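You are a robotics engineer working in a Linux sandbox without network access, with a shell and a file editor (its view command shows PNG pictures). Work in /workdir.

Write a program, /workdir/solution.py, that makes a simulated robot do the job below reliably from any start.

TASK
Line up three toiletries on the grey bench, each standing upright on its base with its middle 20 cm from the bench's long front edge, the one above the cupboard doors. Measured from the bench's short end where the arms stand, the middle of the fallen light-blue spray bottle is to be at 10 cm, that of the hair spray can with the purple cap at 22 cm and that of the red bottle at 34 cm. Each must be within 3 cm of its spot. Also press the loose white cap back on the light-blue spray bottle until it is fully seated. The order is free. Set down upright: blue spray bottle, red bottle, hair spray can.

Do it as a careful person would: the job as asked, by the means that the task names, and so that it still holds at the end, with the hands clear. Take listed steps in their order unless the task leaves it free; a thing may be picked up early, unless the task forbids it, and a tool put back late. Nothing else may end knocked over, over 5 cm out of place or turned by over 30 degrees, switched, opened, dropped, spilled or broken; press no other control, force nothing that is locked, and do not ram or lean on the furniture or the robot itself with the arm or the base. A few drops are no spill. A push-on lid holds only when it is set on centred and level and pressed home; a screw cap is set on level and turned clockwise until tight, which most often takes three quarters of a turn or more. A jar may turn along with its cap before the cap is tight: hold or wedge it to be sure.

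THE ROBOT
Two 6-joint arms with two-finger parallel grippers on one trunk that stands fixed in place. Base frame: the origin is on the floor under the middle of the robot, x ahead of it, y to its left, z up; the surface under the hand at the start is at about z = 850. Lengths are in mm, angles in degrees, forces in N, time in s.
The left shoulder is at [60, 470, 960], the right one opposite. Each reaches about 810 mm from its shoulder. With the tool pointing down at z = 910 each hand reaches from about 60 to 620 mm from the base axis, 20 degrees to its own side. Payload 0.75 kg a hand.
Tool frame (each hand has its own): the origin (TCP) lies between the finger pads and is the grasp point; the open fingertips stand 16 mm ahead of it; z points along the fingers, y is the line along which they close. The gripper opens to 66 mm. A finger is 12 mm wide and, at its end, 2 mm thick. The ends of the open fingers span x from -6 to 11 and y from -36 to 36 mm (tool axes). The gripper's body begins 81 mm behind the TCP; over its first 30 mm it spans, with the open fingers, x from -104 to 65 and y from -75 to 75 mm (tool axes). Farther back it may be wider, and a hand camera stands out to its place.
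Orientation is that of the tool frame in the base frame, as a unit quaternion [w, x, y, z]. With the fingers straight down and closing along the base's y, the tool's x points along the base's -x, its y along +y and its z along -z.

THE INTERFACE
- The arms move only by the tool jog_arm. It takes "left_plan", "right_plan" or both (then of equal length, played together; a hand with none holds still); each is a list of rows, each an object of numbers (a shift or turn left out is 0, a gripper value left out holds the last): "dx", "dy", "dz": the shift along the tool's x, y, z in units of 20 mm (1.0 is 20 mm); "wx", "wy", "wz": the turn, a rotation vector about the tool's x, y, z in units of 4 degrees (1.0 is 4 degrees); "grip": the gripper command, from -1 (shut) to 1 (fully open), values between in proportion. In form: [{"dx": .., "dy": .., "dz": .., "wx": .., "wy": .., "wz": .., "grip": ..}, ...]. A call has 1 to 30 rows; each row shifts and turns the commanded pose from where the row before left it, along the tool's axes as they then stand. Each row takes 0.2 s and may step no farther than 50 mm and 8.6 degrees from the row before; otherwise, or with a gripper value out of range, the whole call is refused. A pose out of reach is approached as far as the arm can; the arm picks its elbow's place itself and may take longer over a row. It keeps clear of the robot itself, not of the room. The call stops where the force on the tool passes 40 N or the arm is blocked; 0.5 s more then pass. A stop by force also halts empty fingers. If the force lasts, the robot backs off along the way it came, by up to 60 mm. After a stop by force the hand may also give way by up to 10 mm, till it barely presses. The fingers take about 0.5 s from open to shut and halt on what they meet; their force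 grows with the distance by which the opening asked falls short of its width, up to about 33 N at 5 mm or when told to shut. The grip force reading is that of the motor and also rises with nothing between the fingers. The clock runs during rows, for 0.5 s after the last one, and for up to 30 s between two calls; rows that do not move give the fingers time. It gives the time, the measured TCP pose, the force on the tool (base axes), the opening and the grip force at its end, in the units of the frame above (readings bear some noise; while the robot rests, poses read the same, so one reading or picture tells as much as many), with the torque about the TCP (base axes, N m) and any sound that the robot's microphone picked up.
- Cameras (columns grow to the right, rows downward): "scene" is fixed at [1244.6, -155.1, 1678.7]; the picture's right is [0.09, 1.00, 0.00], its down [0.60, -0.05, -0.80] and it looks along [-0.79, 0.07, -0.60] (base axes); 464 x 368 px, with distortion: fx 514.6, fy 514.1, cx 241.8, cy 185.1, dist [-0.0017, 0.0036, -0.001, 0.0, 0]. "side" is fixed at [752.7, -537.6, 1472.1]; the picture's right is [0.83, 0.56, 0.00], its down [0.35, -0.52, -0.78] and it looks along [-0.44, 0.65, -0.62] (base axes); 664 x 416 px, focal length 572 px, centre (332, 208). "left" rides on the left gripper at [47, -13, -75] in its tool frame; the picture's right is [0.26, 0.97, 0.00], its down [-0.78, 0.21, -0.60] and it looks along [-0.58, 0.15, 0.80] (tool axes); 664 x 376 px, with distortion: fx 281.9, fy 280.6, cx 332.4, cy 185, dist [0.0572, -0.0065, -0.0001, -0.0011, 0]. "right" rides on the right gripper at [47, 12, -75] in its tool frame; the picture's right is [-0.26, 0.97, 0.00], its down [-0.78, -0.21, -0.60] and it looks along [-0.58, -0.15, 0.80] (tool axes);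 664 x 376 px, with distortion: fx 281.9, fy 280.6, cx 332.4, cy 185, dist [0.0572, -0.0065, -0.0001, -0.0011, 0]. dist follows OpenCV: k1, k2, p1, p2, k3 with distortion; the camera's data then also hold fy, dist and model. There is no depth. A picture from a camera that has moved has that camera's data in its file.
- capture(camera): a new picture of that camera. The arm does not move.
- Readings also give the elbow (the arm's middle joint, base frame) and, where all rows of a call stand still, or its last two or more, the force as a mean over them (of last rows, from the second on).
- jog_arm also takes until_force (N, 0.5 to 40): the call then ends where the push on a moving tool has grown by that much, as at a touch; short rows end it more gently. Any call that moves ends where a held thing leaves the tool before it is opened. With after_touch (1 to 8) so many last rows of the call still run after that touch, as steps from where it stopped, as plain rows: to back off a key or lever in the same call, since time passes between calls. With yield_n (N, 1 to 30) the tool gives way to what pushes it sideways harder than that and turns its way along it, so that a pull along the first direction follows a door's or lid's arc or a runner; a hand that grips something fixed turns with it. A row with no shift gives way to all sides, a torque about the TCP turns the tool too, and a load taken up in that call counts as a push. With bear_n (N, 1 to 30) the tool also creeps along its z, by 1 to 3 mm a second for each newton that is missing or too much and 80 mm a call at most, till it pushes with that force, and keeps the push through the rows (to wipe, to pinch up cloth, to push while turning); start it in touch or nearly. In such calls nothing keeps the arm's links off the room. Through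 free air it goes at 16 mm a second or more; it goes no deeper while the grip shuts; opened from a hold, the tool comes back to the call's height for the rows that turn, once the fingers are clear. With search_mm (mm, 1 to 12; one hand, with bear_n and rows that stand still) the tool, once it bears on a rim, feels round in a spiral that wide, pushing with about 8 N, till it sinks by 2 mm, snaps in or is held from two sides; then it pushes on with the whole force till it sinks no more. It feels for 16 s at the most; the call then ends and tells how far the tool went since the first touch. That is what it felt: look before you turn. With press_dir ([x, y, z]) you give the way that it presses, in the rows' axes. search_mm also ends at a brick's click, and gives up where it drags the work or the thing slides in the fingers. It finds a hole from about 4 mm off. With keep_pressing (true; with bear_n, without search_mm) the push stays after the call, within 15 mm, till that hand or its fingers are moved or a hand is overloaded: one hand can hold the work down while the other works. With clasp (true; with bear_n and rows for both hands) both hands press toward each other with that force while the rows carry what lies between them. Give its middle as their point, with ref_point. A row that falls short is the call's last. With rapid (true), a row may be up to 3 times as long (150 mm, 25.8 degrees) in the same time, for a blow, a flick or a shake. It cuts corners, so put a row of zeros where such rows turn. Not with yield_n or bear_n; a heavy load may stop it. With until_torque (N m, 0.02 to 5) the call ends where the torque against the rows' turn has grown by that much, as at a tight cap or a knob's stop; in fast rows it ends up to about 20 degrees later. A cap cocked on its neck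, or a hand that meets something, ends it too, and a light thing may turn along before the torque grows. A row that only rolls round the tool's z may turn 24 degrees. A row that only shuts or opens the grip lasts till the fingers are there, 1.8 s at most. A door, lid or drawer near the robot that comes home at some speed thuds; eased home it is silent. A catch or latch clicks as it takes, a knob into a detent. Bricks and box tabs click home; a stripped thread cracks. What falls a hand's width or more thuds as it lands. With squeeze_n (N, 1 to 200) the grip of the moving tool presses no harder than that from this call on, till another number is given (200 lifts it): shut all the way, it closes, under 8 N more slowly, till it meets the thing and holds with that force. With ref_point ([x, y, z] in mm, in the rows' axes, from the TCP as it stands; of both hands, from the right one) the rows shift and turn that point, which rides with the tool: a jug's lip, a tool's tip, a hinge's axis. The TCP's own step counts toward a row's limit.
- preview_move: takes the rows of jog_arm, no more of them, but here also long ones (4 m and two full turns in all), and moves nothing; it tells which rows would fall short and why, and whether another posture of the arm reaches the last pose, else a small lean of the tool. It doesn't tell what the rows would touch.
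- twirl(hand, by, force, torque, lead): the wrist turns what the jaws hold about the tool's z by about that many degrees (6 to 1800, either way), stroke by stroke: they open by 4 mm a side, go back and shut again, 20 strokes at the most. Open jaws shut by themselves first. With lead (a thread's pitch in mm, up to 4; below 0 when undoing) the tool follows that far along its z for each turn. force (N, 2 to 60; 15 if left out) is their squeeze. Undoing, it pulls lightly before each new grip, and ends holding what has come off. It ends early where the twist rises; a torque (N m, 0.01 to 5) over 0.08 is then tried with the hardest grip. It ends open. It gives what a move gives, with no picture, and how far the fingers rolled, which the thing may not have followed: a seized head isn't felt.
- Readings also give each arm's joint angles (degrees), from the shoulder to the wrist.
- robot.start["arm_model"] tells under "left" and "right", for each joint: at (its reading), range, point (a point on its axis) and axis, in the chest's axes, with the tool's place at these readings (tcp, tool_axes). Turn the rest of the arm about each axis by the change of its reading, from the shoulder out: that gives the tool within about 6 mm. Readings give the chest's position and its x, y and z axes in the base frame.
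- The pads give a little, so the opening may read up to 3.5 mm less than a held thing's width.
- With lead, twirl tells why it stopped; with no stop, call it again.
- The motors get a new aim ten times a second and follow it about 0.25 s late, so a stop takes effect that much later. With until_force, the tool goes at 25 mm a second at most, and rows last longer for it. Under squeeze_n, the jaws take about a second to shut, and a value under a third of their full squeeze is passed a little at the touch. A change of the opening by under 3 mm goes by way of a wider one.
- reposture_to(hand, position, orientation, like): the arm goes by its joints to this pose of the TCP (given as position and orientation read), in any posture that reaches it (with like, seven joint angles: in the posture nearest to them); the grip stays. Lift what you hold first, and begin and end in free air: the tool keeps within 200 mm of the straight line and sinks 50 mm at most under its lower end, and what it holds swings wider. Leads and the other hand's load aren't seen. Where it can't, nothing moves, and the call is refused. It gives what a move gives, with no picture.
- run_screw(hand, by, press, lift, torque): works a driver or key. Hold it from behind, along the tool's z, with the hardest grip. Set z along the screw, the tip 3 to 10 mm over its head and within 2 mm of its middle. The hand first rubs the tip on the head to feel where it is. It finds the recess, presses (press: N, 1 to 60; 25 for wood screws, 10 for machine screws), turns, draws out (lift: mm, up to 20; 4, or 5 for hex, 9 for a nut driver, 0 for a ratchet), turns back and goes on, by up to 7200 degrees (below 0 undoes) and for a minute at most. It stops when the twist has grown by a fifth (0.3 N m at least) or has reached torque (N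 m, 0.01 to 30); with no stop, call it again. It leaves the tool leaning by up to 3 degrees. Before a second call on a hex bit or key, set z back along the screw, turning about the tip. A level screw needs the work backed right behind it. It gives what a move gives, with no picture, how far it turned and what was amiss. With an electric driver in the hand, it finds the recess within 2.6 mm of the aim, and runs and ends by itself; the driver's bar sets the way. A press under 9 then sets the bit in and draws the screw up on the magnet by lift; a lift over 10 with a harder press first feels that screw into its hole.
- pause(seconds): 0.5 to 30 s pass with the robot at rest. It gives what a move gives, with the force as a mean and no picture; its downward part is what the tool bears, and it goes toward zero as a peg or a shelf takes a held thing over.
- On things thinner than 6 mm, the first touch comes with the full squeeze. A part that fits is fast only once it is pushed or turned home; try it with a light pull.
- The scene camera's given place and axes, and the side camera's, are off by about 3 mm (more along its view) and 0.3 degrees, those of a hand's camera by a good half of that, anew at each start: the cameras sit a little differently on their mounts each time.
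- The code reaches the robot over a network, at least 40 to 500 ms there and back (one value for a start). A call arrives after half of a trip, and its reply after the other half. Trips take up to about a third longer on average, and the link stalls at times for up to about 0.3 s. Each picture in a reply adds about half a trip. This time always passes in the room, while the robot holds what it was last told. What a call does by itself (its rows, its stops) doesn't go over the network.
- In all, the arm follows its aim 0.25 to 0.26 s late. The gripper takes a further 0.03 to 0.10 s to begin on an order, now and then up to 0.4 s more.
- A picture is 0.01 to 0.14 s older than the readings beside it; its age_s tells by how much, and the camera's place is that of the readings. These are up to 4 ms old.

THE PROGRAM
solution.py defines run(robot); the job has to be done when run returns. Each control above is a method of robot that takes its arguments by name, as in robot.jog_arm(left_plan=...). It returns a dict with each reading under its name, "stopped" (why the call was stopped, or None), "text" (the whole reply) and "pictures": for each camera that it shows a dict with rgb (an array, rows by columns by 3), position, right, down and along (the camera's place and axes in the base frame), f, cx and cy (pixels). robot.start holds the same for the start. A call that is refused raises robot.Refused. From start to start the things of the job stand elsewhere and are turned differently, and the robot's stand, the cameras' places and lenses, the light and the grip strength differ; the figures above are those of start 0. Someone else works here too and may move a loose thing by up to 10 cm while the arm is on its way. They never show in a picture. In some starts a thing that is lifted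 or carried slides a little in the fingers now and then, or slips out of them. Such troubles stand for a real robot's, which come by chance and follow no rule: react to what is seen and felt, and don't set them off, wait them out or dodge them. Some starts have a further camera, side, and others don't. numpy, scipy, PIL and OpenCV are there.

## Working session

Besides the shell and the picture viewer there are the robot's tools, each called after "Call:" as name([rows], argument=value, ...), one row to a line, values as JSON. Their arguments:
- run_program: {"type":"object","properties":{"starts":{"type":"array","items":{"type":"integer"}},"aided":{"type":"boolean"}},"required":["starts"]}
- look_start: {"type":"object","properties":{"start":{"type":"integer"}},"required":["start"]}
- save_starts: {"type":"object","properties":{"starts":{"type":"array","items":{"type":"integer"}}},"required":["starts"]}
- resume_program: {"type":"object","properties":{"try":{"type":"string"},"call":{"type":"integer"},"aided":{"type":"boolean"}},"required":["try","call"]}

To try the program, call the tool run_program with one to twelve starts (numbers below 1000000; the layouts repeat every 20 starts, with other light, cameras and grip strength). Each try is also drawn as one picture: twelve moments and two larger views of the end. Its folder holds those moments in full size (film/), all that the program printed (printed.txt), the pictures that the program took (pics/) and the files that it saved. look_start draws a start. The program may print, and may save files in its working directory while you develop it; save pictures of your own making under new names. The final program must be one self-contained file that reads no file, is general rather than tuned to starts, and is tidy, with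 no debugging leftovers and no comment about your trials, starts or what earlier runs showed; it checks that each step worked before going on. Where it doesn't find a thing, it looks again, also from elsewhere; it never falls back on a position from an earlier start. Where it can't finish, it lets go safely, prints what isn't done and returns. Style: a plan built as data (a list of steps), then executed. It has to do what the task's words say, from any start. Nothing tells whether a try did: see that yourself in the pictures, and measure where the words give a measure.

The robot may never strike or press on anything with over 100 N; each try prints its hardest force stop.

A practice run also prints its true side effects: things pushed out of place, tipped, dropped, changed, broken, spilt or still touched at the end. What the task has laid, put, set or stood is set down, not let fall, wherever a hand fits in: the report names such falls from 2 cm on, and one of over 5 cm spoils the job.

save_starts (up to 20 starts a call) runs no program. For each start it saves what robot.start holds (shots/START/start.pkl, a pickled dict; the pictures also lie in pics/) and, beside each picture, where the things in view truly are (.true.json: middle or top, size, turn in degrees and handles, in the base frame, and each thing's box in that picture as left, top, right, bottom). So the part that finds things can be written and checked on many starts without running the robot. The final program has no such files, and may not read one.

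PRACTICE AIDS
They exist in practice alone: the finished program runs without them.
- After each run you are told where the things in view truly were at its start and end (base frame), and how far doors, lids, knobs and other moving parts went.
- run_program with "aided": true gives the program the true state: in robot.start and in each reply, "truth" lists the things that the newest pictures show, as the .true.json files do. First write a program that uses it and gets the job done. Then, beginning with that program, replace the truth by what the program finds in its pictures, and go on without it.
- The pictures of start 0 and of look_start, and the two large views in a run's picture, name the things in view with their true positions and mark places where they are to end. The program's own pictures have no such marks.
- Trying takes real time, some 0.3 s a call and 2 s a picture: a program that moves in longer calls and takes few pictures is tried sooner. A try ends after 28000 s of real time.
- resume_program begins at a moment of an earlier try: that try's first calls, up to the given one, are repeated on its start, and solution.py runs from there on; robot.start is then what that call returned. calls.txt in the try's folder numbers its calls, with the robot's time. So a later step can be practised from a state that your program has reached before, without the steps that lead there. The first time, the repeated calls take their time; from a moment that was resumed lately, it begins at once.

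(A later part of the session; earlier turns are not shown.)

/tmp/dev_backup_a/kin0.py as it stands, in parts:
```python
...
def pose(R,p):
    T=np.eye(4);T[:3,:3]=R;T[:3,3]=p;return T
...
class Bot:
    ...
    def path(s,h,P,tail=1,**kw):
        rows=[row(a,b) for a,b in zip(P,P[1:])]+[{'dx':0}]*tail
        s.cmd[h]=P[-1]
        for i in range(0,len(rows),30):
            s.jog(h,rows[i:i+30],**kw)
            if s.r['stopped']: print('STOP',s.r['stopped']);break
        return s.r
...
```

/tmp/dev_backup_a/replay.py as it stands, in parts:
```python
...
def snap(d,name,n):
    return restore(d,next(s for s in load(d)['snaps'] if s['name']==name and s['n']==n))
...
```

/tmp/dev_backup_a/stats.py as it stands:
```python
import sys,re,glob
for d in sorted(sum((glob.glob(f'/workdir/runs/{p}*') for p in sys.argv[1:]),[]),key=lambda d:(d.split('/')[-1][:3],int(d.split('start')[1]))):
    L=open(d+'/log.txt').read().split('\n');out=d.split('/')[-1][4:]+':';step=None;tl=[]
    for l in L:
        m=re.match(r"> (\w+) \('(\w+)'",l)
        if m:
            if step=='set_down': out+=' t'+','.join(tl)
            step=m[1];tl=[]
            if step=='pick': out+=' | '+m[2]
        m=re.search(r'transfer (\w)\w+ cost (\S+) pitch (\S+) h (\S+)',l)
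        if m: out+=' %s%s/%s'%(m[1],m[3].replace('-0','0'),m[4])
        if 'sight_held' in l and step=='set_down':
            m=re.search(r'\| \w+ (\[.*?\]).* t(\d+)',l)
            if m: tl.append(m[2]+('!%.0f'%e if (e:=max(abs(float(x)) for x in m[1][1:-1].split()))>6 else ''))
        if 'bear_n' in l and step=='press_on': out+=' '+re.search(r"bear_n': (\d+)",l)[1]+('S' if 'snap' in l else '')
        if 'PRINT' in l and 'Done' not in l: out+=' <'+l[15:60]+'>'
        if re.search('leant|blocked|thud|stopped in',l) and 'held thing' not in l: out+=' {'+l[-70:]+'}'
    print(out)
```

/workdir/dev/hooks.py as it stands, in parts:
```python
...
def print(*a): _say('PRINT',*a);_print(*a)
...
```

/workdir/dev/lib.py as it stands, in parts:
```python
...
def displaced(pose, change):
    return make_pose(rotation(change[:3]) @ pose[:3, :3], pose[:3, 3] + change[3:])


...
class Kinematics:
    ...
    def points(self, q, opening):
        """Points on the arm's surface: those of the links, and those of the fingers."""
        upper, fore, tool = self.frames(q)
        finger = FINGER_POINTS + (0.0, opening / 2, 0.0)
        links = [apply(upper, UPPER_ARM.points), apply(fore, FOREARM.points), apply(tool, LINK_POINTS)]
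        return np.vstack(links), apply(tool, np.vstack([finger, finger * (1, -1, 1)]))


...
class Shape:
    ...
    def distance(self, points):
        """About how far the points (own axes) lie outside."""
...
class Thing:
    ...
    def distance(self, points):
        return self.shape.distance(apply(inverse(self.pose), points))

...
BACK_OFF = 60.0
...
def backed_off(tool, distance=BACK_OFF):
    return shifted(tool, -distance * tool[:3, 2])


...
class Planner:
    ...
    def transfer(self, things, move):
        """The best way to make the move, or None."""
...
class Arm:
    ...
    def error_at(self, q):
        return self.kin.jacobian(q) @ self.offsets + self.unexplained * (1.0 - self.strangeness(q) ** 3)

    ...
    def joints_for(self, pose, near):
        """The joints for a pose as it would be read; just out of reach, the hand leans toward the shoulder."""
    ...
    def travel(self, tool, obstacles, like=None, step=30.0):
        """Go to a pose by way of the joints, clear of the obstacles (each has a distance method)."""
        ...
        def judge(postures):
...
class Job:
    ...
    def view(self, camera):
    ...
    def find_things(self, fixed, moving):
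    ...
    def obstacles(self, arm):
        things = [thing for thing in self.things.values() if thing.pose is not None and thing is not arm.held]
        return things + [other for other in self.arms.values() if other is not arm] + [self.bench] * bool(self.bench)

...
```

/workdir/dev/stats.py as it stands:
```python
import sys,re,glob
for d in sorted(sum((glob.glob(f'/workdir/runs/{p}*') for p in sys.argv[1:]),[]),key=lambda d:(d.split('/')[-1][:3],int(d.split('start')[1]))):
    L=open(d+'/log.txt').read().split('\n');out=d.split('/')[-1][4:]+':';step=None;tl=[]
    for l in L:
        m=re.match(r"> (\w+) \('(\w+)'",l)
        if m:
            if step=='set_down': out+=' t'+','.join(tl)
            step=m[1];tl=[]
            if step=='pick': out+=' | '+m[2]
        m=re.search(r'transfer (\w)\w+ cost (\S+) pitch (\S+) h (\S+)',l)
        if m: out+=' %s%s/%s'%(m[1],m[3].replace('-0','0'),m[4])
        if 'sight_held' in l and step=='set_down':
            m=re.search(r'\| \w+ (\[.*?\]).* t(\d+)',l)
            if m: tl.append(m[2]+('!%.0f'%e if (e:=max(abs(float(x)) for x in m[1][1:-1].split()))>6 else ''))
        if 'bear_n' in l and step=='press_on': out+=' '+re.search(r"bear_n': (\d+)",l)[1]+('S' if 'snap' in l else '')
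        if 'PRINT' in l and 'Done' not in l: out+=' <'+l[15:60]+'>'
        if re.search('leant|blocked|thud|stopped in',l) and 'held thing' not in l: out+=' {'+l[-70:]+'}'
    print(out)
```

Call:
run_program(starts=[56,57,58,59,60,61,62,63,64,65,66,67], aided=true)

```text
start 56: the program ran to its end; ended at 269 s after 188 calls; force stops 0; side effects: none; picture: runs/015_start56/film.png
truly, at the start (base frame, mm): face mist bottle middle [421.0, -70.0, 872.0], turned 90.0 degrees; bench front top [1050.0, 2.0, 850.0], turned 90.0 degrees; hair oil bottle middle [457.0, 51.0, 932.0], turned 146.0 degrees; hair spray can middle [354.0, -7.0, 927.0], turned 89.0 degrees; lid middle [354.0, -7.0, 994.0], turned 89.0 degrees; hair oil flip lid middle [457.0, 51.0, 1020.0], turned to -0.0 degrees (shut 0.0, open 150.0); spray bottle trigger middle [371.0, -404.0, 1075.0], turned to -0.0 degrees (shut 0.0, open 20.0); spray cap middle [380.0, -150.0, 874.0], turned 90.0 degrees; spray bottle middle [335.0, -410.0, 985.0], turned -170.0 degrees; hair gel bottle middle [349.0, -244.0, 864.0], turned 166.0 degrees; bottle cap middle [362.0, -192.0, 865.0], turned 166.0 degrees; face mist spray button middle [514.0, -70.0, 872.0], slid to -0.0 (shut 0.0, open 5.0); toothbrush middle [417.0, -543.0, 1218.0], turned 34.0 degrees; toothbrush mug middle [395.0, -555.0, 1170.0], turned -170.0 degrees; toothbrush middle [374.0, -569.0, 1218.0], turned -146.0 degrees; rinsing beaker middle [500.0, -440.0, 900.0], turned 90.0 degrees
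truly, at the end (base frame, mm): face mist bottle middle [369.0, -61.0, 931.0], turned 81.0 degrees; hair oil bottle middle [615.0, -59.0, 932.0], turned 141.0 degrees; hair spray can middle [495.0, -61.0, 927.0], turned 153.0 degrees; spray bottle trigger middle [371.0, -404.0, 1075.0], turned to -0.0 degrees (shut 0.0, open 20.0); spray cap middle [369.0, -61.0, 1017.0], turned 92.0 degrees; spray bottle middle [335.0, -410.0, 985.0], turned -170.0 degrees; hair gel bottle middle [349.0, -244.0, 864.0], turned 166.0 degrees; lid middle [495.0, -61.0, 994.0], turned 153.0 degrees; bottle cap middle [362.0, -192.0, 865.0], turned 166.0 degrees; toothbrush middle [417.0, -543.0, 1218.0], turned 34.0 degrees; toothbrush mug middle [395.0, -555.0, 1170.0], turned -170.0 degrees; toothbrush middle [374.0, -569.0, 1218.0], turned -146.0 degrees; hair oil flip lid middle [615.0, -58.0, 1020.0], turned to -0.0 degrees (shut 0.0, open 150.0); rinsing beaker middle [500.0, -440.0, 900.0], turned 90.0 degrees; lid middle [640.0, -430.0, 1051.0], turned -175.0 degrees; sponge middle [350.0, -550.0, 866.0]
truly, parts that move: hair oil flip lid turns from 0 (shut) to 150 (open) degrees: -0 at the start, -0 to -0 on the way, -0 at the end; spray bottle trigger turns from 0 (shut) to 20 (open) degrees: -0 at the start, -0 to -0 on the way, -0 at the end; face mist spray button slides from 0 (shut) to 5 (open) mm: -0 at the start, -0 to -0 on the way, -0 at the end
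Done.

start 57: the program ran to its end; ended at 336 s after 181 calls; force stops 0; side effects: none; picture: runs/015_start57/film.png
truly, at the start (base frame, mm): face mist bottle middle [421.0, -120.0, 872.0], turned 90.0 degrees; bench front top [1050.0, -48.0, 850.0], turned 90.0 degrees; hair oil bottle middle [489.0, -30.0, 932.0], turned 55.0 degrees; hair spray can middle [334.0, -43.0, 927.0], turned -8.0 degrees; lid middle [334.0, -43.0, 994.0], turned -8.0 degrees; hair oil flip lid middle [489.0, -30.0, 1020.0], turned to -0.0 degrees (shut 0.0, open 150.0); spray cap middle [380.0, -200.0, 874.0], turned 90.0 degrees; bottle cap middle [362.0, -242.0, 865.0], turned 166.0 degrees; spray bottle trigger middle [367.0, -456.0, 1075.0], turned to -0.0 degrees (shut 0.0, open 20.0); hair gel bottle middle [349.0, -294.0, 864.0], turned 166.0 degrees; face mist spray button middle [514.0, -120.0, 872.0], slid to -0.0 (shut 0.0, open 5.0); spray bottle middle [331.0, -460.0, 985.0], turned -174.0 degrees; toothbrush mug middle [395.0, -605.0, 1170.0], turned -170.0 degrees; rinsing beaker middle [500.0, -490.0, 900.0], turned 90.0 degrees; hand cream bottle middle [627.0, -332.0, 864.0], turned -122.0 degrees; lid middle [640.0, -480.0, 1051.0], turned -175.0 degrees
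truly, at the end (base frame, mm): face mist bottle middle [373.0, -122.0, 931.0], turned 125.0 degrees; hair oil bottle middle [613.0, -118.0, 932.0], turned -6.0 degrees; hair spray can middle [492.0, -122.0, 927.0], turned 13.0 degrees; spray cap middle [373.0, -122.0, 1017.0], turned 169.0 degrees; spray bottle trigger middle [367.0, -456.0, 1075.0], turned to -0.0 degrees (shut 0.0, open 20.0); lid middle [492.0, -122.0, 994.0], turned 13.0 degrees; bottle cap middle [362.0, -242.0, 865.0], turned 166.0 degrees; hair gel bottle middle [349.0, -294.0, 864.0], turned 166.0 degrees; spray bottle middle [331.0, -460.0, 985.0], turned -174.0 degrees; hair oil flip lid middle [613.0, -119.0, 1020.0], turned to -0.0 degrees (shut 0.0, open 150.0); toothbrush mug middle [395.0, -605.0, 1170.0], turned -170.0 degrees; rinsing beaker middle [500.0, -490.0, 900.0], turned 90.0 degrees; lid middle [640.0, -480.0, 1051.0], turned -175.0 degrees; hand cream bottle middle [627.0, -332.0, 864.0], turned -122.0 degrees
truly, parts that move: hair oil flip lid turns from 0 (shut) to 150 (open) degrees: -0 at the start, -0 to -0 on the way, -0 at the end; spray bottle trigger turns from 0 (shut) to 20 (open) degrees: -0 at the start, -0 to -0 on the way, -0 at the end; face mist spray button slides from 0 (shut) to 5 (open) mm: -0 at the start, -0 to -0 on the way, -0 at the end; right bench cupboard door turns from 0 (shut) to 108 (open) degrees: 0 at the start, 0 to 0 on the way, 0 at the end
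Done.

start 58: the program ran to its end; ended at 361 s after 249 calls; force stops 0; side effects: none; picture: runs/015_start58/film.png
truly, at the start (base frame, mm): face mist bottle middle [421.0, -70.0, 872.0], turned 90.0 degrees; bench front top [1050.0, 2.0, 850.0], turned 90.0 degrees; hair oil bottle middle [552.0, -2.0, 932.0], turned 21.0 degrees; hair spray can middle [377.0, 18.0, 927.0], turned -68.0 degrees; lid middle [377.0, 18.0, 994.0], turned -68.0 degrees; spray cap middle [380.0, -150.0, 874.0], turned 90.0 degrees; bottle cap middle [362.0, -192.0, 865.0], turned 166.0 degrees; hair gel bottle middle [349.0, -244.0, 864.0], turned 166.0 degrees; spray bottle trigger middle [371.0, -404.0, 1075.0], turned to -0.0 degrees (shut 0.0, open 20.0); spray bottle middle [335.0, -410.0, 985.0], turned -170.0 degrees; face mist spray button middle [514.0, -70.0, 872.0], slid to -0.0 (shut 0.0, open 5.0); hair oil flip lid middle [552.0, -2.0, 1020.0], turned to -0.0 degrees (shut 0.0, open 150.0); rinsing beaker middle [500.0, -440.0, 900.0], turned 90.0 degrees; hand cream bottle middle [627.0, -282.0, 864.0], turned -122.0 degrees; toothbrush mug middle [395.0, -555.0, 1170.0], turned -170.0 degrees; toothbrush middle [417.0, -543.0, 1218.0], turned 34.0 degrees
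truly, at the end (base frame, mm): face mist bottle middle [373.0, -70.0, 931.0], turned -57.0 degrees; hair oil bottle middle [616.0, -72.0, 932.0], turned -4.0 degrees; hair spray can middle [492.0, -75.0, 927.0], turned -22.0 degrees; spray bottle trigger middle [371.0, -404.0, 1075.0], turned to -0.0 degrees (shut 0.0, open 20.0); spray cap middle [373.0, -70.0, 1017.0], turned -173.0 degrees; spray bottle middle [335.0, -410.0, 985.0], turned -170.0 degrees; lid middle [492.0, -75.0, 994.0], turned -22.0 degrees; hair gel bottle middle [349.0, -244.0, 864.0], turned 166.0 degrees; bottle cap middle [362.0, -192.0, 865.0], turned 166.0 degrees; toothbrush middle [417.0, -543.0, 1218.0], turned 34.0 degrees; toothbrush mug middle [395.0, -555.0, 1170.0], turned -170.0 degrees; toothbrush middle [374.0, -569.0, 1218.0], turned -146.0 degrees; hair oil flip lid middle [616.0, -72.0, 1020.0], turned to -0.0 degrees (shut 0.0, open 150.0); rinsing beaker middle [500.0, -440.0, 900.0], turned 90.0 degrees; lid middle [640.0, -430.0, 1051.0], turned -175.0 degrees; sponge middle [350.0, -550.0, 866.0]
truly, parts that move: spray bottle trigger turns from 0 (shut) to 20 (open) degrees: -0 at the start, -0 to -0 on the way, -0 at the end; face mist spray button slides from 0 (shut) to 5 (open) mm: -0 at the start, -0 to -0 on the way, -0 at the end; hair oil flip lid turns from 0 (shut) to 150 (open) degrees: -0 at the start, -0 to -0 on the way, -0 at the end; right bench cupboard door turns from 0 (shut) to 108 (open) degrees: 0 at the start, 0 to 0 on the way, 0 at the end
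Setback: the blue spray bottle has been moved
Done.

start 59: the program ran to its end; ended at 257 s after 171 calls; force stops 0; side effects: none; picture: runs/015_start59/film.png
truly, at the start (base frame, mm): face mist bottle middle [421.0, -120.0, 872.0], turned 90.0 degrees; bench front top [1050.0, -48.0, 850.0], turned 90.0 degrees; hair oil bottle middle [527.0, -36.0, 932.0], turned -77.0 degrees; hair spray can middle [339.0, -8.0, 927.0], turned 155.0 degrees; lid middle [339.0, -8.0, 994.0], turned 155.0 degrees; hair oil flip lid middle [527.0, -36.0, 1020.0], turned to -0.0 degrees (shut 0.0, open 150.0); spray bottle trigger middle [371.0, -454.0, 1075.0], turned to -0.0 degrees (shut 0.0, open 20.0); spray cap middle [380.0, -200.0, 874.0], turned 90.0 degrees; bottle cap middle [362.0, -242.0, 865.0], turned 166.0 degrees; hair gel bottle middle [349.0, -294.0, 864.0], turned 166.0 degrees; spray bottle middle [335.0, -460.0, 985.0], turned -170.0 degrees; face mist spray button middle [514.0, -120.0, 872.0], slid to -0.0 (shut 0.0, open 5.0); toothbrush middle [417.0, -593.0, 1218.0], turned 34.0 degrees; toothbrush mug middle [395.0, -605.0, 1170.0], turned -170.0 degrees; toothbrush middle [374.0, -619.0, 1218.0], turned -146.0 degrees; rinsing beaker middle [500.0, -490.0, 900.0], turned 90.0 degrees
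truly, at the end (base frame, mm): face mist bottle middle [368.0, -118.0, 931.0], turned 123.0 degrees; hair oil bottle middle [615.0, -116.0, 932.0], turned -149.0 degrees; hair spray can middle [494.0, -123.0, 927.0], turned -156.0 degrees; spray cap middle [368.0, -118.0, 1017.0], turned 148.0 degrees; spray bottle trigger middle [371.0, -454.0, 1075.0], turned to -0.0 degrees (shut 0.0, open 20.0); lid middle [494.0, -123.0, 994.0], turned -156.0 degrees; bottle cap middle [362.0, -242.0, 865.0], turned 166.0 degrees; hair gel bottle middle [349.0, -294.0, 864.0], turned 166.0 degrees; spray bottle middle [335.0, -460.0, 985.0], turned -170.0 degrees; hair oil flip lid middle [615.0, -116.0, 1020.0], turned to -0.0 degrees (shut 0.0, open 150.0); toothbrush middle [417.0, -593.0, 1218.0], turned 34.0 degrees; toothbrush mug middle [395.0, -605.0, 1170.0], turned -170.0 degrees; toothbrush middle [374.0, -619.0, 1218.0], turned -146.0 degrees; rinsing beaker middle [500.0, -490.0, 900.0], turned 90.0 degrees; lid middle [640.0, -480.0, 1051.0], turned -175.0 degrees
truly, parts that move: hair oil flip lid turns from 0 (shut) to 150 (open) degrees: -0 at the start, -0 to -0 on the way, -0 at the end; spray bottle trigger turns from 0 (shut) to 20 (open) degrees: -0 at the start, -0 to -0 on the way, -0 at the end; face mist spray button slides from 0 (shut) to 5 (open) mm: -0 at the start, -0 to -0 on the way, -0 at the end
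Done.

start 60: the program ran to its end; ended at 261 s after 174 calls; force stops 0; side effects: none; picture: runs/015_start60/film.png
truly, at the start (base frame, mm): face mist bottle middle [421.0, -120.0, 872.0], turned 90.0 degrees; bench front top [1050.0, -48.0, 850.0], turned 90.0 degrees; hair oil bottle middle [464.0, 33.0, 932.0], turned -176.0 degrees; hair spray can middle [303.0, -13.0, 927.0], turned 37.0 degrees; lid middle [303.0, -13.0, 994.0], turned 37.0 degrees; hair oil flip lid middle [464.0, 33.0, 1020.0], turned to -0.0 degrees (shut 0.0, open 150.0); spray bottle trigger middle [371.0, -454.0, 1075.0], turned to -0.0 degrees (shut 0.0, open 20.0); spray cap middle [380.0, -200.0, 874.0], turned 90.0 degrees; bottle cap middle [362.0, -242.0, 865.0], turned 166.0 degrees; hair gel bottle middle [349.0, -294.0, 864.0], turned 166.0 degrees; spray bottle middle [335.0, -460.0, 985.0], turned -170.0 degrees; face mist spray button middle [514.0, -120.0, 872.0], slid to -0.0 (shut 0.0, open 5.0); rinsing beaker middle [500.0, -490.0, 900.0], turned 90.0 degrees; toothbrush middle [417.0, -593.0, 1218.0], turned 34.0 degrees; toothbrush mug middle [395.0, -605.0, 1170.0], turned -170.0 degrees; toothbrush middle [374.0, -619.0, 1218.0], turned -146.0 degrees
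truly, at the end (base frame, mm): face mist bottle middle [369.0, -119.0, 931.0], turned 127.0 degrees; hair oil bottle middle [613.0, -119.0, 932.0], turned -167.0 degrees; hair spray can middle [495.0, -122.0, 927.0], turned 62.0 degrees; spray cap middle [369.0, -119.0, 1017.0], turned 175.0 degrees; spray bottle trigger middle [371.0, -454.0, 1075.0], turned to -0.0 degrees (shut 0.0, open 20.0); lid middle [495.0, -122.0, 994.0], turned 62.0 degrees; bottle cap middle [362.0, -242.0, 865.0], turned 166.0 degrees; hair gel bottle middle [349.0, -294.0, 864.0], turned 166.0 degrees; spray bottle middle [335.0, -460.0, 985.0], turned -170.0 degrees; hair oil flip lid middle [613.0, -118.0, 1020.0], turned to -0.0 degrees (shut 0.0, open 150.0); toothbrush middle [417.0, -593.0, 1218.0], turned 34.0 degrees; toothbrush mug middle [395.0, -605.0, 1170.0], turned -170.0 degrees; toothbrush middle [374.0, -619.0, 1218.0], turned -146.0 degrees; rinsing beaker middle [500.0, -490.0, 900.0], turned 90.0 degrees; lid middle [640.0, -480.0, 1051.0], turned -175.0 degrees; hand cream bottle middle [627.0, -332.0, 864.0], turned -122.0 degrees
truly, parts that move: hair oil flip lid turns from 0 (shut) to 150 (open) degrees: -0 at the start, -0 to -0 on the way, -0 at the end; spray bottle trigger turns from 0 (shut) to 20 (open) degrees: -0 at the start, -0 to -0 on the way, -0 at the end; face mist spray button slides from 0 (shut) to 5 (open) mm: -0 at the start, -0 to -0 on the way, -0 at the end; right bench cupboard door turns from 0 (shut) to 108 (open) degrees: 0 at the start, 0 to 0 on the way, 0 at the end
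Done.

start 61: the program ran to its end; ended at 96 s after 48 calls; force stops 0; side effects: none; picture: runs/015_start61/film.png
truly, at the start (base frame, mm): face mist bottle middle [421.0, -120.0, 872.0], turned 90.0 degrees; bench front top [1050.0, -48.0, 850.0], turned 90.0 degrees; hair oil bottle middle [525.0, 28.0, 932.0], turned 96.0 degrees; hair spray can middle [338.0, -32.0, 927.0], turned 53.0 degrees; lid middle [338.0, -32.0, 994.0], turned 53.0 degrees; hair oil flip lid middle [525.0, 28.0, 1020.0], turned to -0.0 degrees (shut 0.0, open 150.0); spray cap middle [380.0, -200.0, 874.0], turned 90.0 degrees; spray bottle trigger middle [371.0, -454.0, 1075.0], turned to -0.0 degrees (shut 0.0, open 20.0); bottle cap middle [362.0, -242.0, 865.0], turned 166.0 degrees; hair gel bottle middle [349.0, -294.0, 864.0], turned 166.0 degrees; spray bottle middle [335.0, -460.0, 985.0], turned -170.0 degrees; face mist spray button middle [514.0, -120.0, 872.0], slid to -0.0 (shut 0.0, open 5.0); toothbrush middle [417.0, -593.0, 1218.0], turned 34.0 degrees; toothbrush mug middle [395.0, -605.0, 1170.0], turned -170.0 degrees; rinsing beaker middle [500.0, -490.0, 900.0], turned 90.0 degrees; toothbrush middle [374.0, -619.0, 1218.0], turned -146.0 degrees
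truly, at the end (base frame, mm): face mist bottle middle [421.0, -120.0, 872.0], turned 90.0 degrees; hair oil bottle middle [525.0, 28.0, 932.0], turned 96.0 degrees; hair spray can middle [338.0, -32.0, 927.0], turned 53.0 degrees; spray bottle trigger middle [371.0, -454.0, 1075.0], turned to -0.0 degrees (shut 0.0, open 20.0); lid middle [338.0, -32.0, 994.0], turned 53.0 degrees; spray cap middle [380.0, -200.0, 874.0], turned 90.0 degrees; bottle cap middle [362.0, -242.0, 865.0], turned 166.0 degrees; hair gel bottle middle [349.0, -294.0, 864.0], turned 166.0 degrees; spray bottle middle [335.0, -460.0, 985.0], turned -170.0 degrees; hair oil flip lid middle [525.0, 28.0, 1020.0], turned to -0.0 degrees (shut 0.0, open 150.0); face mist spray button middle [514.0, -120.0, 872.0], slid to -0.0 (shut 0.0, open 5.0); toothbrush middle [417.0, -593.0, 1218.0], turned 34.0 degrees; toothbrush mug middle [395.0, -605.0, 1170.0], turned -170.0 degrees; toothbrush middle [374.0, -619.0, 1218.0], turned -146.0 degrees; rinsing beaker middle [500.0, -490.0, 900.0], turned 90.0 degrees; lid middle [640.0, -480.0, 1051.0], turned -175.0 degrees
truly, parts that move: hair oil flip lid turns from 0 (shut) to 150 (open) degrees: -0 at the start, -0 to -0 on the way, -0 at the end; spray bottle trigger turns from 0 (shut) to 20 (open) degrees: -0 at the start, -0 to -0 on the way, -0 at the end; face mist spray button slides from 0 (shut) to 5 (open) mm: -0 at the start, -0 to -0 on the way, -0 at the end
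Setback: no free way for the right arm
Setback: no free way for the right arm
Setback: no free way for the right arm
Setback: no free way for the right arm
Not done: red bottle, hair spray can, blue spray bottle, white cap

start 62: the program ran to its end; ended at 298 s after 179 calls; force stops 0; side effects: none; picture: runs/015_start62/film.png
truly, at the start (base frame, mm): face mist bottle middle [421.0, -120.0, 872.0], turned 90.0 degrees; hair oil bottle middle [487.0, -8.0, 932.0], turned 40.0 degrees; hair spray can middle [340.0, -29.0, 927.0], turned -101.0 degrees; lid middle [340.0, -29.0, 994.0], turned -101.0 degrees; spray cap middle [380.0, -200.0, 874.0], turned 90.0 degrees; bottle cap middle [362.0, -242.0, 865.0], turned 166.0 degrees; hair gel bottle middle [349.0, -294.0, 864.0], turned 166.0 degrees; hair oil flip lid middle [487.0, -8.0, 1020.0], turned to -0.0 degrees (shut 0.0, open 150.0); spray bottle trigger middle [371.0, -454.0, 1075.0], turned to -0.0 degrees (shut 0.0, open 20.0); spray bottle middle [335.0, -460.0, 985.0], turned -170.0 degrees; face mist spray button middle [514.0, -120.0, 872.0], slid to -0.0 (shut 0.0, open 5.0); rinsing beaker middle [500.0, -490.0, 900.0], turned 90.0 degrees; hand cream bottle middle [627.0, -332.0, 864.0], turned -122.0 degrees; lid middle [640.0, -480.0, 1051.0], turned -175.0 degrees; toothbrush mug middle [395.0, -605.0, 1170.0], turned -170.0 degrees; toothbrush middle [417.0, -593.0, 1218.0], turned 34.0 degrees
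truly, at the end (base frame, mm): face mist bottle middle [374.0, -120.0, 931.0], turned 125.0 degrees; hair oil bottle middle [614.0, -122.0, 932.0], turned 15.0 degrees; hair spray can middle [496.0, -124.0, 927.0], turned -74.0 degrees; spray cap middle [374.0, -120.0, 1017.0], turned 152.0 degrees; spray bottle trigger middle [371.0, -454.0, 1075.0], turned to -0.0 degrees (shut 0.0, open 20.0); lid middle [496.0, -124.0, 994.0], turned -74.0 degrees; bottle cap middle [362.0, -242.0, 865.0], turned 166.0 degrees; hair gel bottle middle [349.0, -294.0, 864.0], turned 166.0 degrees; spray bottle middle [335.0, -460.0, 985.0], turned -170.0 degrees; hair oil flip lid middle [614.0, -123.0, 1020.0], turned to -0.0 degrees (shut 0.0, open 150.0); toothbrush middle [417.0, -593.0, 1218.0], turned 34.0 degrees; toothbrush mug middle [395.0, -605.0, 1170.0], turned -170.0 degrees; toothbrush middle [374.0, -619.0, 1218.0], turned -146.0 degrees; rinsing beaker middle [500.0, -490.0, 900.0], turned 90.0 degrees; lid middle [640.0, -480.0, 1051.0], turned -175.0 degrees; hand cream bottle middle [627.0, -332.0, 864.0], turned -122.0 degrees
truly, parts that move: hair oil flip lid turns from 0 (shut) to 150 (open) degrees: -0 at the start, -0 to -0 on the way, -0 at the end; spray bottle trigger turns from 0 (shut) to 20 (open) degrees: -0 at the start, -0 to -0 on the way, -0 at the end; face mist spray button slides from 0 (shut) to 5 (open) mm: -0 at the start, -0 to -0 on the way, -0 at the end; right bench cupboard door turns from 0 (shut) to 108 (open) degrees: 0 at the start, 0 to 0 on the way, 0 at the end
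Done.

start 63: the program ran to its end; ended at 195 s after 144 calls; force stops 0; side effects: none; picture: runs/015_start63/film.png
truly, at the start (base frame, mm): face mist bottle middle [421.0, -120.0, 872.0], turned 90.0 degrees; bench front top [1050.0, -48.0, 850.0], turned 90.0 degrees; hair oil bottle middle [566.0, -30.0, 932.0], turned -174.0 degrees; hair spray can middle [364.0, 44.0, 927.0], turned -121.0 degrees; lid middle [364.0, 44.0, 994.0], turned -121.0 degrees; spray cap middle [380.0, -200.0, 874.0], turned 90.0 degrees; bottle cap middle [362.0, -242.0, 865.0], turned 166.0 degrees; hair gel bottle middle [349.0, -294.0, 864.0], turned 166.0 degrees; spray bottle trigger middle [371.0, -454.0, 1075.0], turned to -0.0 degrees (shut 0.0, open 20.0); spray bottle middle [335.0, -460.0, 985.0], turned -170.0 degrees; face mist spray button middle [514.0, -120.0, 872.0], slid to -0.0 (shut 0.0, open 5.0); hair oil flip lid middle [566.0, -30.0, 1020.0], turned to -0.0 degrees (shut 0.0, open 150.0); rinsing beaker middle [500.0, -490.0, 900.0], turned 90.0 degrees; hand cream bottle middle [627.0, -332.0, 864.0], turned -122.0 degrees; lid middle [640.0, -480.0, 1051.0], turned -175.0 degrees; toothbrush mug middle [395.0, -605.0, 1170.0], turned -170.0 degrees
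truly, at the end (base frame, mm): face mist bottle middle [373.0, -121.0, 931.0], turned 86.0 degrees; hair oil bottle middle [613.0, -123.0, 932.0], turned -179.0 degrees; hair spray can middle [490.0, -124.0, 927.0], turned -97.0 degrees; spray cap middle [373.0, -121.0, 1017.0], turned 126.0 degrees; spray bottle trigger middle [371.0, -454.0, 1075.0], turned to -0.0 degrees (shut 0.0, open 20.0); lid middle [490.0, -124.0, 994.0], turned -97.0 degrees; bottle cap middle [362.0, -242.0, 865.0], turned 166.0 degrees; hair gel bottle middle [349.0, -294.0, 864.0], turned 166.0 degrees; spray bottle middle [335.0, -460.0, 985.0], turned -170.0 degrees; hair oil flip lid middle [613.0, -122.0, 1020.0], turned to -0.0 degrees (shut 0.0, open 150.0); toothbrush middle [417.0, -593.0, 1218.0], turned 34.0 degrees; toothbrush mug middle [395.0, -605.0, 1170.0], turned -170.0 degrees; toothbrush middle [374.0, -619.0, 1218.0], turned -146.0 degrees; rinsing beaker middle [500.0, -490.0, 900.0], turned 90.0 degrees; lid middle [640.0, -480.0, 1051.0], turned -175.0 degrees; hand cream bottle middle [627.0, -332.0, 864.0], turned -122.0 degrees
truly, parts that move: spray bottle trigger turns from 0 (shut) to 20 (open) degrees: -0 at the start, -0 to -0 on the way, -0 at the end; face mist spray button slides from 0 (shut) to 5 (open) mm: -0 at the start, -0 to -0 on the way, -0 at the end; hair oil flip lid turns from 0 (shut) to 150 (open) degrees: -0 at the start, -0 to -0 on the way, -0 at the end
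Done.

start 64: the program ran to its end; ended at 335 s after 177 calls; force stops 0; side effects: none; picture: runs/015_start64/film.png
truly, at the start (base frame, mm): face mist bottle middle [421.0, -70.0, 872.0], turned 90.0 degrees; bench front top [1050.0, 2.0, 850.0], turned 90.0 degrees; hair oil bottle middle [559.0, 84.0, 932.0], turned 85.0 degrees; hair spray can middle [338.0, 4.0, 927.0], turned 154.0 degrees; lid middle [338.0, 4.0, 994.0], turned 154.0 degrees; spray bottle trigger middle [371.0, -403.0, 1075.0], turned to -0.0 degrees (shut 0.0, open 20.0); spray cap middle [380.0, -150.0, 874.0], turned 90.0 degrees; bottle cap middle [362.0, -192.0, 865.0], turned 166.0 degrees; hair gel bottle middle [349.0, -244.0, 864.0], turned 166.0 degrees; spray bottle middle [335.0, -410.0, 985.0], turned -170.0 degrees; hair oil flip lid middle [559.0, 84.0, 1020.0], turned to -0.0 degrees (shut 0.0, open 150.0); face mist spray button middle [514.0, -70.0, 872.0], slid to -0.0 (shut 0.0, open 5.0); toothbrush mug middle [395.0, -555.0, 1170.0], turned -170.0 degrees; toothbrush middle [417.0, -543.0, 1218.0], turned 34.0 degrees; rinsing beaker middle [500.0, -440.0, 900.0], turned 90.0 degrees; lid middle [640.0, -430.0, 1051.0], turned -175.0 degrees
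truly, at the end (base frame, mm): face mist bottle middle [374.0, -71.0, 931.0], turned 126.0 degrees; hair oil bottle middle [612.0, -72.0, 932.0], turned 141.0 degrees; hair spray can middle [494.0, -69.0, 927.0], turned 143.0 degrees; spray bottle trigger middle [371.0, -403.0, 1075.0], turned to -0.0 degrees (shut 0.0, open 20.0); spray cap middle [374.0, -71.0, 1017.0], turned 175.0 degrees; spray bottle middle [335.0, -410.0, 985.0], turned -170.0 degrees; hair gel bottle middle [349.0, -244.0, 864.0], turned 166.0 degrees; lid middle [494.0, -69.0, 994.0], turned 143.0 degrees; bottle cap middle [362.0, -192.0, 865.0], turned 166.0 degrees; toothbrush middle [417.0, -543.0, 1218.0], turned 34.0 degrees; toothbrush mug middle [395.0, -555.0, 1170.0], turned -170.0 degrees; hair oil flip lid middle [613.0, -72.0, 1020.0], turned to -0.0 degrees (shut 0.0, open 150.0); rinsing beaker middle [500.0, -440.0, 900.0], turned 90.0 degrees; lid middle [640.0, -430.0, 1051.0], turned -175.0 degrees; sponge middle [350.0, -550.0, 866.0]; hand cream bottle middle [627.0, -282.0, 864.0], turned -122.0 degrees
truly, parts that move: spray bottle trigger turns from 0 (shut) to 20 (open) degrees: -0 at the start, -0 to -0 on the way, -0 at the end; hair oil flip lid turns from 0 (shut) to 150 (open) degrees: -0 at the start, -0 to -0 on the way, -0 at the end; face mist spray button slides from 0 (shut) to 5 (open) mm: -0 at the start, -0 to -0 on the way, -0 at the end
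Done.

start 65: the program ran to its end; ended at 276 s after 186 calls; force stops 0; side effects: none; picture: runs/015_start65/film.png
truly, at the start (base frame, mm): face mist bottle middle [471.0, -70.0, 872.0], turned 90.0 degrees; bench front top [1100.0, 2.0, 850.0], turned 90.0 degrees; hair oil bottle middle [520.0, 66.0, 932.0], turned -93.0 degrees; hair spray can middle [381.0, 90.0, 927.0], turned -106.0 degrees; lid middle [381.0, 90.0, 994.0], turned -106.0 degrees; hair oil flip lid middle [520.0, 66.0, 1020.0], turned to -0.0 degrees (shut 0.0, open 150.0); spray cap middle [430.0, -150.0, 874.0], turned 90.0 degrees; spray bottle trigger middle [421.0, -404.0, 1075.0], turned to -0.0 degrees (shut 0.0, open 20.0); bottle cap middle [412.0, -192.0, 865.0], turned 166.0 degrees; hair gel bottle middle [399.0, -244.0, 864.0], turned 166.0 degrees; spray bottle middle [385.0, -410.0, 985.0], turned -170.0 degrees; face mist spray button middle [564.0, -70.0, 872.0], slid to -0.0 (shut 0.0, open 5.0); toothbrush mug middle [445.0, -555.0, 1170.0], turned -170.0 degrees; rinsing beaker middle [550.0, -440.0, 900.0], turned 90.0 degrees; toothbrush middle [467.0, -543.0, 1218.0], turned 34.0 degrees; toothbrush middle [424.0, -569.0, 1218.0], turned -146.0 degrees
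truly, at the end (base frame, mm): face mist bottle middle [423.0, -69.0, 931.0], turned -41.0 degrees; bench front top [1100.0, 2.0, 850.0], turned 90.0 degrees; hair oil bottle middle [664.0, -68.0, 932.0], turned -159.0 degrees; hair spray can middle [541.0, -70.0, 927.0], turned -88.0 degrees; spray bottle trigger middle [421.0, -404.0, 1075.0], turned to -0.0 degrees (shut 0.0, open 20.0); spray cap middle [423.0, -69.0, 1017.0], turned -136.0 degrees; spray bottle middle [385.0, -410.0, 985.0], turned -170.0 degrees; hair gel bottle middle [399.0, -244.0, 864.0], turned 166.0 degrees; bottle cap middle [412.0, -192.0, 865.0], turned 166.0 degrees; lid middle [541.0, -70.0, 994.0], turned -88.0 degrees; toothbrush middle [467.0, -543.0, 1218.0], turned 34.0 degrees; toothbrush mug middle [445.0, -555.0, 1170.0], turned -170.0 degrees; toothbrush middle [424.0, -569.0, 1218.0], turned -146.0 degrees; rinsing beaker middle [550.0, -440.0, 900.0], turned 90.0 degrees; hair oil flip lid middle [664.0, -68.0, 1020.0], turned to -0.0 degrees (shut 0.0, open 150.0); sponge middle [400.0, -550.0, 866.0]
truly, parts that move: hair oil flip lid turns from 0 (shut) to 150 (open) degrees: -0 at the start, -0 to -0 on the way, -0 at the end; spray bottle trigger turns from 0 (shut) to 20 (open) degrees: -0 at the start, -0 to -0 on the way, -0 at the end; face mist spray button slides from 0 (shut) to 5 (open) mm: -0 at the start, -0 to -0 on the way, -0 at the end
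Setback: the blue spray bottle has been moved
Done.

start 66: the program ran to its end; ended at 383 s after 222 calls; force stops 0; side effects: none; picture: runs/015_start66/film.png
truly, at the start (base frame, mm): face mist bottle middle [471.0, -70.0, 872.0], turned 90.0 degrees; bench front top [1100.0, 2.0, 850.0], turned 90.0 degrees; hair oil bottle middle [519.0, 7.0, 932.0], turned 173.0 degrees; hair spray can middle [409.0, 8.0, 927.0], turned 180.0 degrees; lid middle [409.0, 8.0, 994.0], turned 180.0 degrees; spray cap middle [430.0, -150.0, 874.0], turned 90.0 degrees; bottle cap middle [412.0, -192.0, 865.0], turned 166.0 degrees; hair gel bottle middle [399.0, -244.0, 864.0], turned 166.0 degrees; spray bottle trigger middle [421.0, -403.0, 1075.0], turned to -0.0 degrees (shut 0.0, open 20.0); spray bottle middle [385.0, -410.0, 985.0], turned -170.0 degrees; hair oil flip lid middle [519.0, 8.0, 1020.0], turned to -0.0 degrees (shut 0.0, open 150.0); face mist spray button middle [564.0, -70.0, 872.0], slid to -0.0 (shut 0.0, open 5.0); rinsing beaker middle [550.0, -440.0, 900.0], turned 90.0 degrees; hand cream bottle middle [677.0, -282.0, 864.0], turned -122.0 degrees; toothbrush mug middle [445.0, -555.0, 1170.0], turned -170.0 degrees; sponge middle [400.0, -550.0, 866.0]
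truly, at the end (base frame, mm): face mist bottle middle [422.0, -68.0, 931.0], turned 81.0 degrees; bench front top [1100.0, 2.0, 850.0], turned 90.0 degrees; hair oil bottle middle [664.0, -66.0, 932.0], turned 173.0 degrees; hair spray can middle [543.0, -72.0, 927.0], turned -121.0 degrees; spray bottle trigger middle [421.0, -403.0, 1075.0], turned to -0.0 degrees (shut 0.0, open 20.0); spray cap middle [422.0, -68.0, 1017.0], turned 112.0 degrees; spray bottle middle [385.0, -410.0, 985.0], turned -170.0 degrees; hair gel bottle middle [399.0, -244.0, 864.0], turned 166.0 degrees; bottle cap middle [412.0, -192.0, 865.0], turned 166.0 degrees; lid middle [543.0, -72.0, 994.0], turned -121.0 degrees; toothbrush mug middle [445.0, -555.0, 1170.0], turned -170.0 degrees; rinsing beaker middle [550.0, -440.0, 900.0], turned 90.0 degrees; hair oil flip lid middle [664.0, -66.0, 1020.0], turned to -0.0 degrees (shut 0.0, open 150.0); sponge middle [400.0, -550.0, 866.0]
truly, parts that move: spray bottle trigger turns from 0 (shut) to 20 (open) degrees: -0 at the start, -0 to -0 on the way, -0 at the end; hair oil flip lid turns from 0 (shut) to 150 (open) degrees: -0 at the start, -0 to -0 on the way, -0 at the end; face mist spray button slides from 0 (shut) to 5 (open) mm: -0 at the start, -0 to -0 on the way, -0 at the end
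Done.

start 67: the program ran to its end; ended at 274 s after 175 calls; force stops 0; side effects: none; picture: runs/015_start67/film.png
truly, at the start (base frame, mm): face mist bottle middle [421.0, -120.0, 872.0], turned 90.0 degrees; bench front top [1050.0, -48.0, 850.0], turned 90.0 degrees; hair oil bottle middle [606.0, 20.0, 932.0], turned 28.0 degrees; hair spray can middle [367.0, 47.0, 927.0], turned -58.0 degrees; lid middle [367.0, 47.0, 994.0], turned -58.0 degrees; spray bottle trigger middle [371.0, -454.0, 1075.0], turned to -0.0 degrees (shut 0.0, open 20.0); spray cap middle [380.0, -200.0, 874.0], turned 90.0 degrees; bottle cap middle [362.0, -242.0, 865.0], turned 166.0 degrees; hair gel bottle middle [349.0, -294.0, 864.0], turned 166.0 degrees; spray bottle middle [335.0, -460.0, 985.0], turned -170.0 degrees; hair oil flip lid middle [606.0, 20.0, 1020.0], turned to -0.0 degrees (shut 0.0, open 150.0); face mist spray button middle [514.0, -120.0, 872.0], slid to -0.0 (shut 0.0, open 5.0); toothbrush mug middle [395.0, -605.0, 1170.0], turned -170.0 degrees; rinsing beaker middle [500.0, -490.0, 900.0], turned 90.0 degrees; hand cream bottle middle [627.0, -332.0, 864.0], turned -122.0 degrees; lid middle [640.0, -480.0, 1051.0], turned -175.0 degrees
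truly, at the end (base frame, mm): face mist bottle middle [369.0, -121.0, 931.0], turned 126.0 degrees; hair oil bottle middle [613.0, -115.0, 932.0], turned -5.0 degrees; hair spray can middle [490.0, -123.0, 927.0], turned -37.0 degrees; spray cap middle [369.0, -121.0, 1017.0], turned 171.0 degrees; spray bottle trigger middle [371.0, -454.0, 1075.0], turned to -0.0 degrees (shut 0.0, open 20.0); lid middle [490.0, -123.0, 994.0], turned -37.0 degrees; bottle cap middle [362.0, -242.0, 865.0], turned 166.0 degrees; hair gel bottle middle [349.0, -294.0, 864.0], turned 166.0 degrees; spray bottle middle [335.0, -460.0, 985.0], turned -170.0 degrees; hair oil flip lid middle [613.0, -116.0, 1020.0], turned to -0.0 degrees (shut 0.0, open 150.0); toothbrush mug middle [395.0, -605.0, 1170.0], turned -170.0 degrees; rinsing beaker middle [500.0, -490.0, 900.0], turned 90.0 degrees; lid middle [640.0, -480.0, 1051.0], turned -175.0 degrees; hand cream bottle middle [627.0, -332.0, 864.0], turned -122.0 degrees
truly, parts that move: spray bottle trigger turns from 0 (shut) to 20 (open) degrees: -0 at the start, -0 to -0 on the way, -0 at the end; hair oil flip lid turns from 0 (shut) to 150 (open) degrees: -0 at the start, -0 to -0 on the way, -0 at the end; face mist spray button slides from 0 (shut) to 5 (open) mm: -0 at the start, -0 to -0 on the way, -0 at the end; right bench cupboard door turns from 0 (shut) to 108 (open) degrees: 0 at the start, 0 to 0 on the way, 0 at the end
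Done.
```

```bash
cd /workdir; python dev/stats.py 015 | cut -c1-250; head -16 runs/015_start61/log.txt | cut -c1-260; cat dev/t_case.py | head -40
```

```text
start56: | red l10/96 t0 | can l35/86 t3 | spray r0/94 t5,1 | can l20/86 t2 | cap r80/33 4 12S 3
start57: | red r35/96 t0 | cap r72/33 t5,1 | spray r0/94 t2 | can l5/86 t0 | cap r72/33 4 12S 3
start58: | can l35/86 t1 | red r35/96 t1 | spray r0/94 <the blue spray bottle has been moved> | cap r72/33 t1 | spray r-30/50 t | spray r0/94 t1 | cap r72/33 4 12S 3 | can l20/86 t2
start59: | red r50/96 t1 | cap r72/33 t1 | spray r0/94 t1 | cap r72/33 4 12S 3 | can l20/86 t1
start60: | red r50/125 t2 | cap r72/33 t1 | spray r0/94 t2 | cap r72/33 4 12S 3 | can l5/86 t0
start61: | red r35/96 <no free way for the right arm> | red r35/96 <no free way for the right arm> | red r35/96 <no free way for the right arm> | red r35/96 <no free way for the right arm> < red bottle, hair spray can, blue spray bottl>
start62: | red r50/125 t0 | cap r72/33 t3,1 | spray r0/94 t2 | cap r72/33 4S 3 | can l5/86 t0
start63: | red r35/110 t0 | spray r0/94 t2 | can l5/86 t1 | cap r56/33 4 12S 3
start64: | cap r72/33 t4 | spray r0/94 t1 | red l10/96 t1 | can l20/86 t2 | cap r64/33 4 12S 3
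start65: | red r22/110 t0 | cap r72/33 t0 | spray r0/94 <the blue spray bottle has been moved> | spray r0/94 t2 | cap r72/33 4 12S 3 | can l5/86 t1
start66: | can r35/100 t1 | red r10/110 t2 | can r35/86 t1 | spray r0/108 t2 | can l5/86 t1 | cap r56/33 4S 3
start67: | red r22/110 t1 | cap r72/33 t4 | spray r0/94 t1 | cap r72/33 4 12S 3 | can l5/86 t0
> clear_hands call 0
  glance 0 | red [-0.4 -0. -0.5] yaw0 | can [-0.5 0.6 0.1] | spray [-2.6 0.1 0.6] ax[57. -0. 0.]/[57. 0. 0.] t90 | cap [-2.6 -0.1 0.5] 
    travel 3 +1 miss [0.5 -0.2 -0.2 0.1 -0.9 3.1] 0.0s q [44. -5. 76. 2. 103. -13.]
    travel 4 +1 miss [-1.1 -0.2 -0.1 -0.4 1.7 4.4] 0.0s q [44. -5. 78. 3. 101. -20.]
  find_things 8 | red [1.5 -0.1 -0.3] yaw-1 | can [-0.8 0.5 0.4] | spray [-0.4 -0.5 0.7] ax[57. -0. 0.]/[57. 0. 0.] t90 | cap [-0.5 -0.5 0.2] 
    errs {'right': array([1.3, 0. , 3.7, -2. , 2.9, 1. ]), 'left': array([-2.5, -0.6, 0.4, -2.9, -3.8, 4.2])} bench (array([270.2, 82.9]), 0.0)
> pick ('red', array([610.2, -117.1, 850. ]), None, False) call 8
    travel 9 +0 miss [-44.8 16.2 -17.5 -219.1 -199. 178.8] 0.7s q [44. -5. 76. 2. 103. -13.]
  transfer right cost 7.8 pitch 35 h 96
PRINT Setback: no free way for the right arm
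> clear_hands call 8
    slide 10 +1 miss [0.4 -0.6 -0. 0. -2.2 2.9]
  glance 10 | red [1.5 -0.1 -0.3] yaw-1 | can [-0.8 0.5 0.4] | spray [-0.4 -0.5 0.7] ax[57. -0. 0.]/[57. 0. 0.] t90 | cap [-0.5 -0.5 0.2] 
    travel 14 +1 miss [0.4 -0.3 -0. 0.4 -1.2 2.8] 0.0s q [44. -4. 75. 0. 103. -10.]
  find_things 18 | red [1.5 -0.1 -0.1] yaw-1 | can [-0.7 0.8 0.6] | spray [-0.4 -0.4 0.8] ax[57. -0. 0.]/[57. 0. 0.] t90 | cap [-0.6 -0.4 0.2] 
    errs {'right': array([1.2, 0.1, 3.6, -1.8, 2.7, 1. ]), 'left': array([-2.5, -0.6, 0.4, -2.9, -3.7, 4.3])} bench (array([270.2, 82.9]), 0.0)
import sys;sys.path.insert(0,'/workdir/dev')
from t_rand import *
cases=eval(sys.argv[1])
with Pool(2) as Q:
    for r in Q.imap(one,cases): print(r[0],r[1],'%.0fs'%r[4],r[5],flush=True)
```

```bash
cd /workdir; export OMP_NUM_THREADS=1; cat > /tmp/q.py <<'E'
import sys;sys.path.insert(0,'/workdir/dev')
from replay import *
import lib
d='015_start61'
job,_=snap(d,'find_things',8)
V=[job.view(c) for c in job.fixed],[job.view(h) for h in job.arms]
job.find_things(*V)
plan=job.planner.plan(job.things);print([(s.move.thing) for s in plan[::3]])
mv=plan[0].move;t=job.planner.transfer(job.things,mv);arm=job.arms[t.hand];thing=job.things[mv.thing]
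print(t.cost,t.posture,arm.posture)
tool=backed_off(thing.pose@t.grasp,BACK_OFF+8)
goal=arm.joints_for(tool,t.posture);goal=arm.joints_for(displaced(tool,-arm.error_at(goal)),goal);print(goal)
obs=job.obstacles(arm)
for q in [goal]+list(np.linspace(arm.posture,goal,11)):
    P=np.vstack(arm.kin.points(q+arm.offsets,66));print(q,np.array([o.distance(P).min() for o in obs]),P[:,2].min()-850)
print([getattr(o,'name',type(o).__name__) for o in obs])
fp=lib.find_path
def f(nodes,judge):
    r,_=judge(nodes);print(len(nodes),r[:2],(r>16).sum());return fp(nodes,judge)
lib.find_path=f
try: arm.travel(tool,obs,like=t.posture)
except Exception as e: print(repr(e))
E
python /tmp/q.py
```

```text
['red', 'cap', 'spray', 'can', 'cap']
7.7769596955967035 [ 37.4  46.7  55.1  51.8  45.3 -69.9] [ 44.2  -4.7  75.7   1.6 102.7 -13.2]
[ 33.2  35.4  68.3  53.5  47.9 -72.3]
[ 33.2  35.4  68.3  53.5  47.9 -72.3] [ 22.1  82.2  78.  132.7 262.6  18.8] 118.56039836113439
[ 44.2  -4.7  75.7   1.6 102.7 -13.2] [323.3 207.4 274.1 253.5 270.6 106.7] 167.67366036462147
[ 43.1  -0.7  75.    6.8  97.2 -19.1] [280.2 173.4 246.9 230.3 247.6 112. ] 169.629807013539
[ 42.    3.3  74.2  12.   91.7 -25. ] [239.3 140.8 221.  211.7 229.1 102.3] 166.02697491552715
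[ 40.9   7.3  73.5  17.2  86.3 -30.9] [200.3 110.7 198.5 198.1 215.4  90. ] 160.76696591842676
[ 39.8  11.3  72.8  22.4  80.8 -36.8] [163.3  84.4 180.8 191.6 206.8  76.9] 155.25814579851124
[ 38.7  15.4  72.   27.5  75.3 -42.7] [127.7  60.6 167.4 191.8 203.3  65.1] 149.52751352439395
[ 37.6  19.4  71.3  32.7  69.8 -48.7] [ 93.6  44.1 157.3 184.9 205.1  52.1] 143.60315517576805
[ 36.5  23.4  70.5  37.9  64.4 -54.6] [ 61.   44.4 148.6 165.1 212.2  39.2] 137.51410629230008
[ 35.4  27.4  69.8  43.1  58.9 -60.5] [ 33.1  59.2 132.9 148.4 224.4  26.8] 131.29020956917907
[ 34.3  31.4  69.1  48.3  53.4 -66.4] [ 15.5  76.  105.7 138.2 241.3  15.7] 124.96196859676058
[ 33.2  35.4  68.3  53.5  47.9 -72.3] [ 22.1  82.2  78.  132.7 262.6  18.8] 118.56039836113439
['red bottle', 'hair spray can', 'blue spray bottle', 'white cap', 'Arm', 'Bench']
69 [106.7  18.8] 62
Setback('no free way for the right arm')
```

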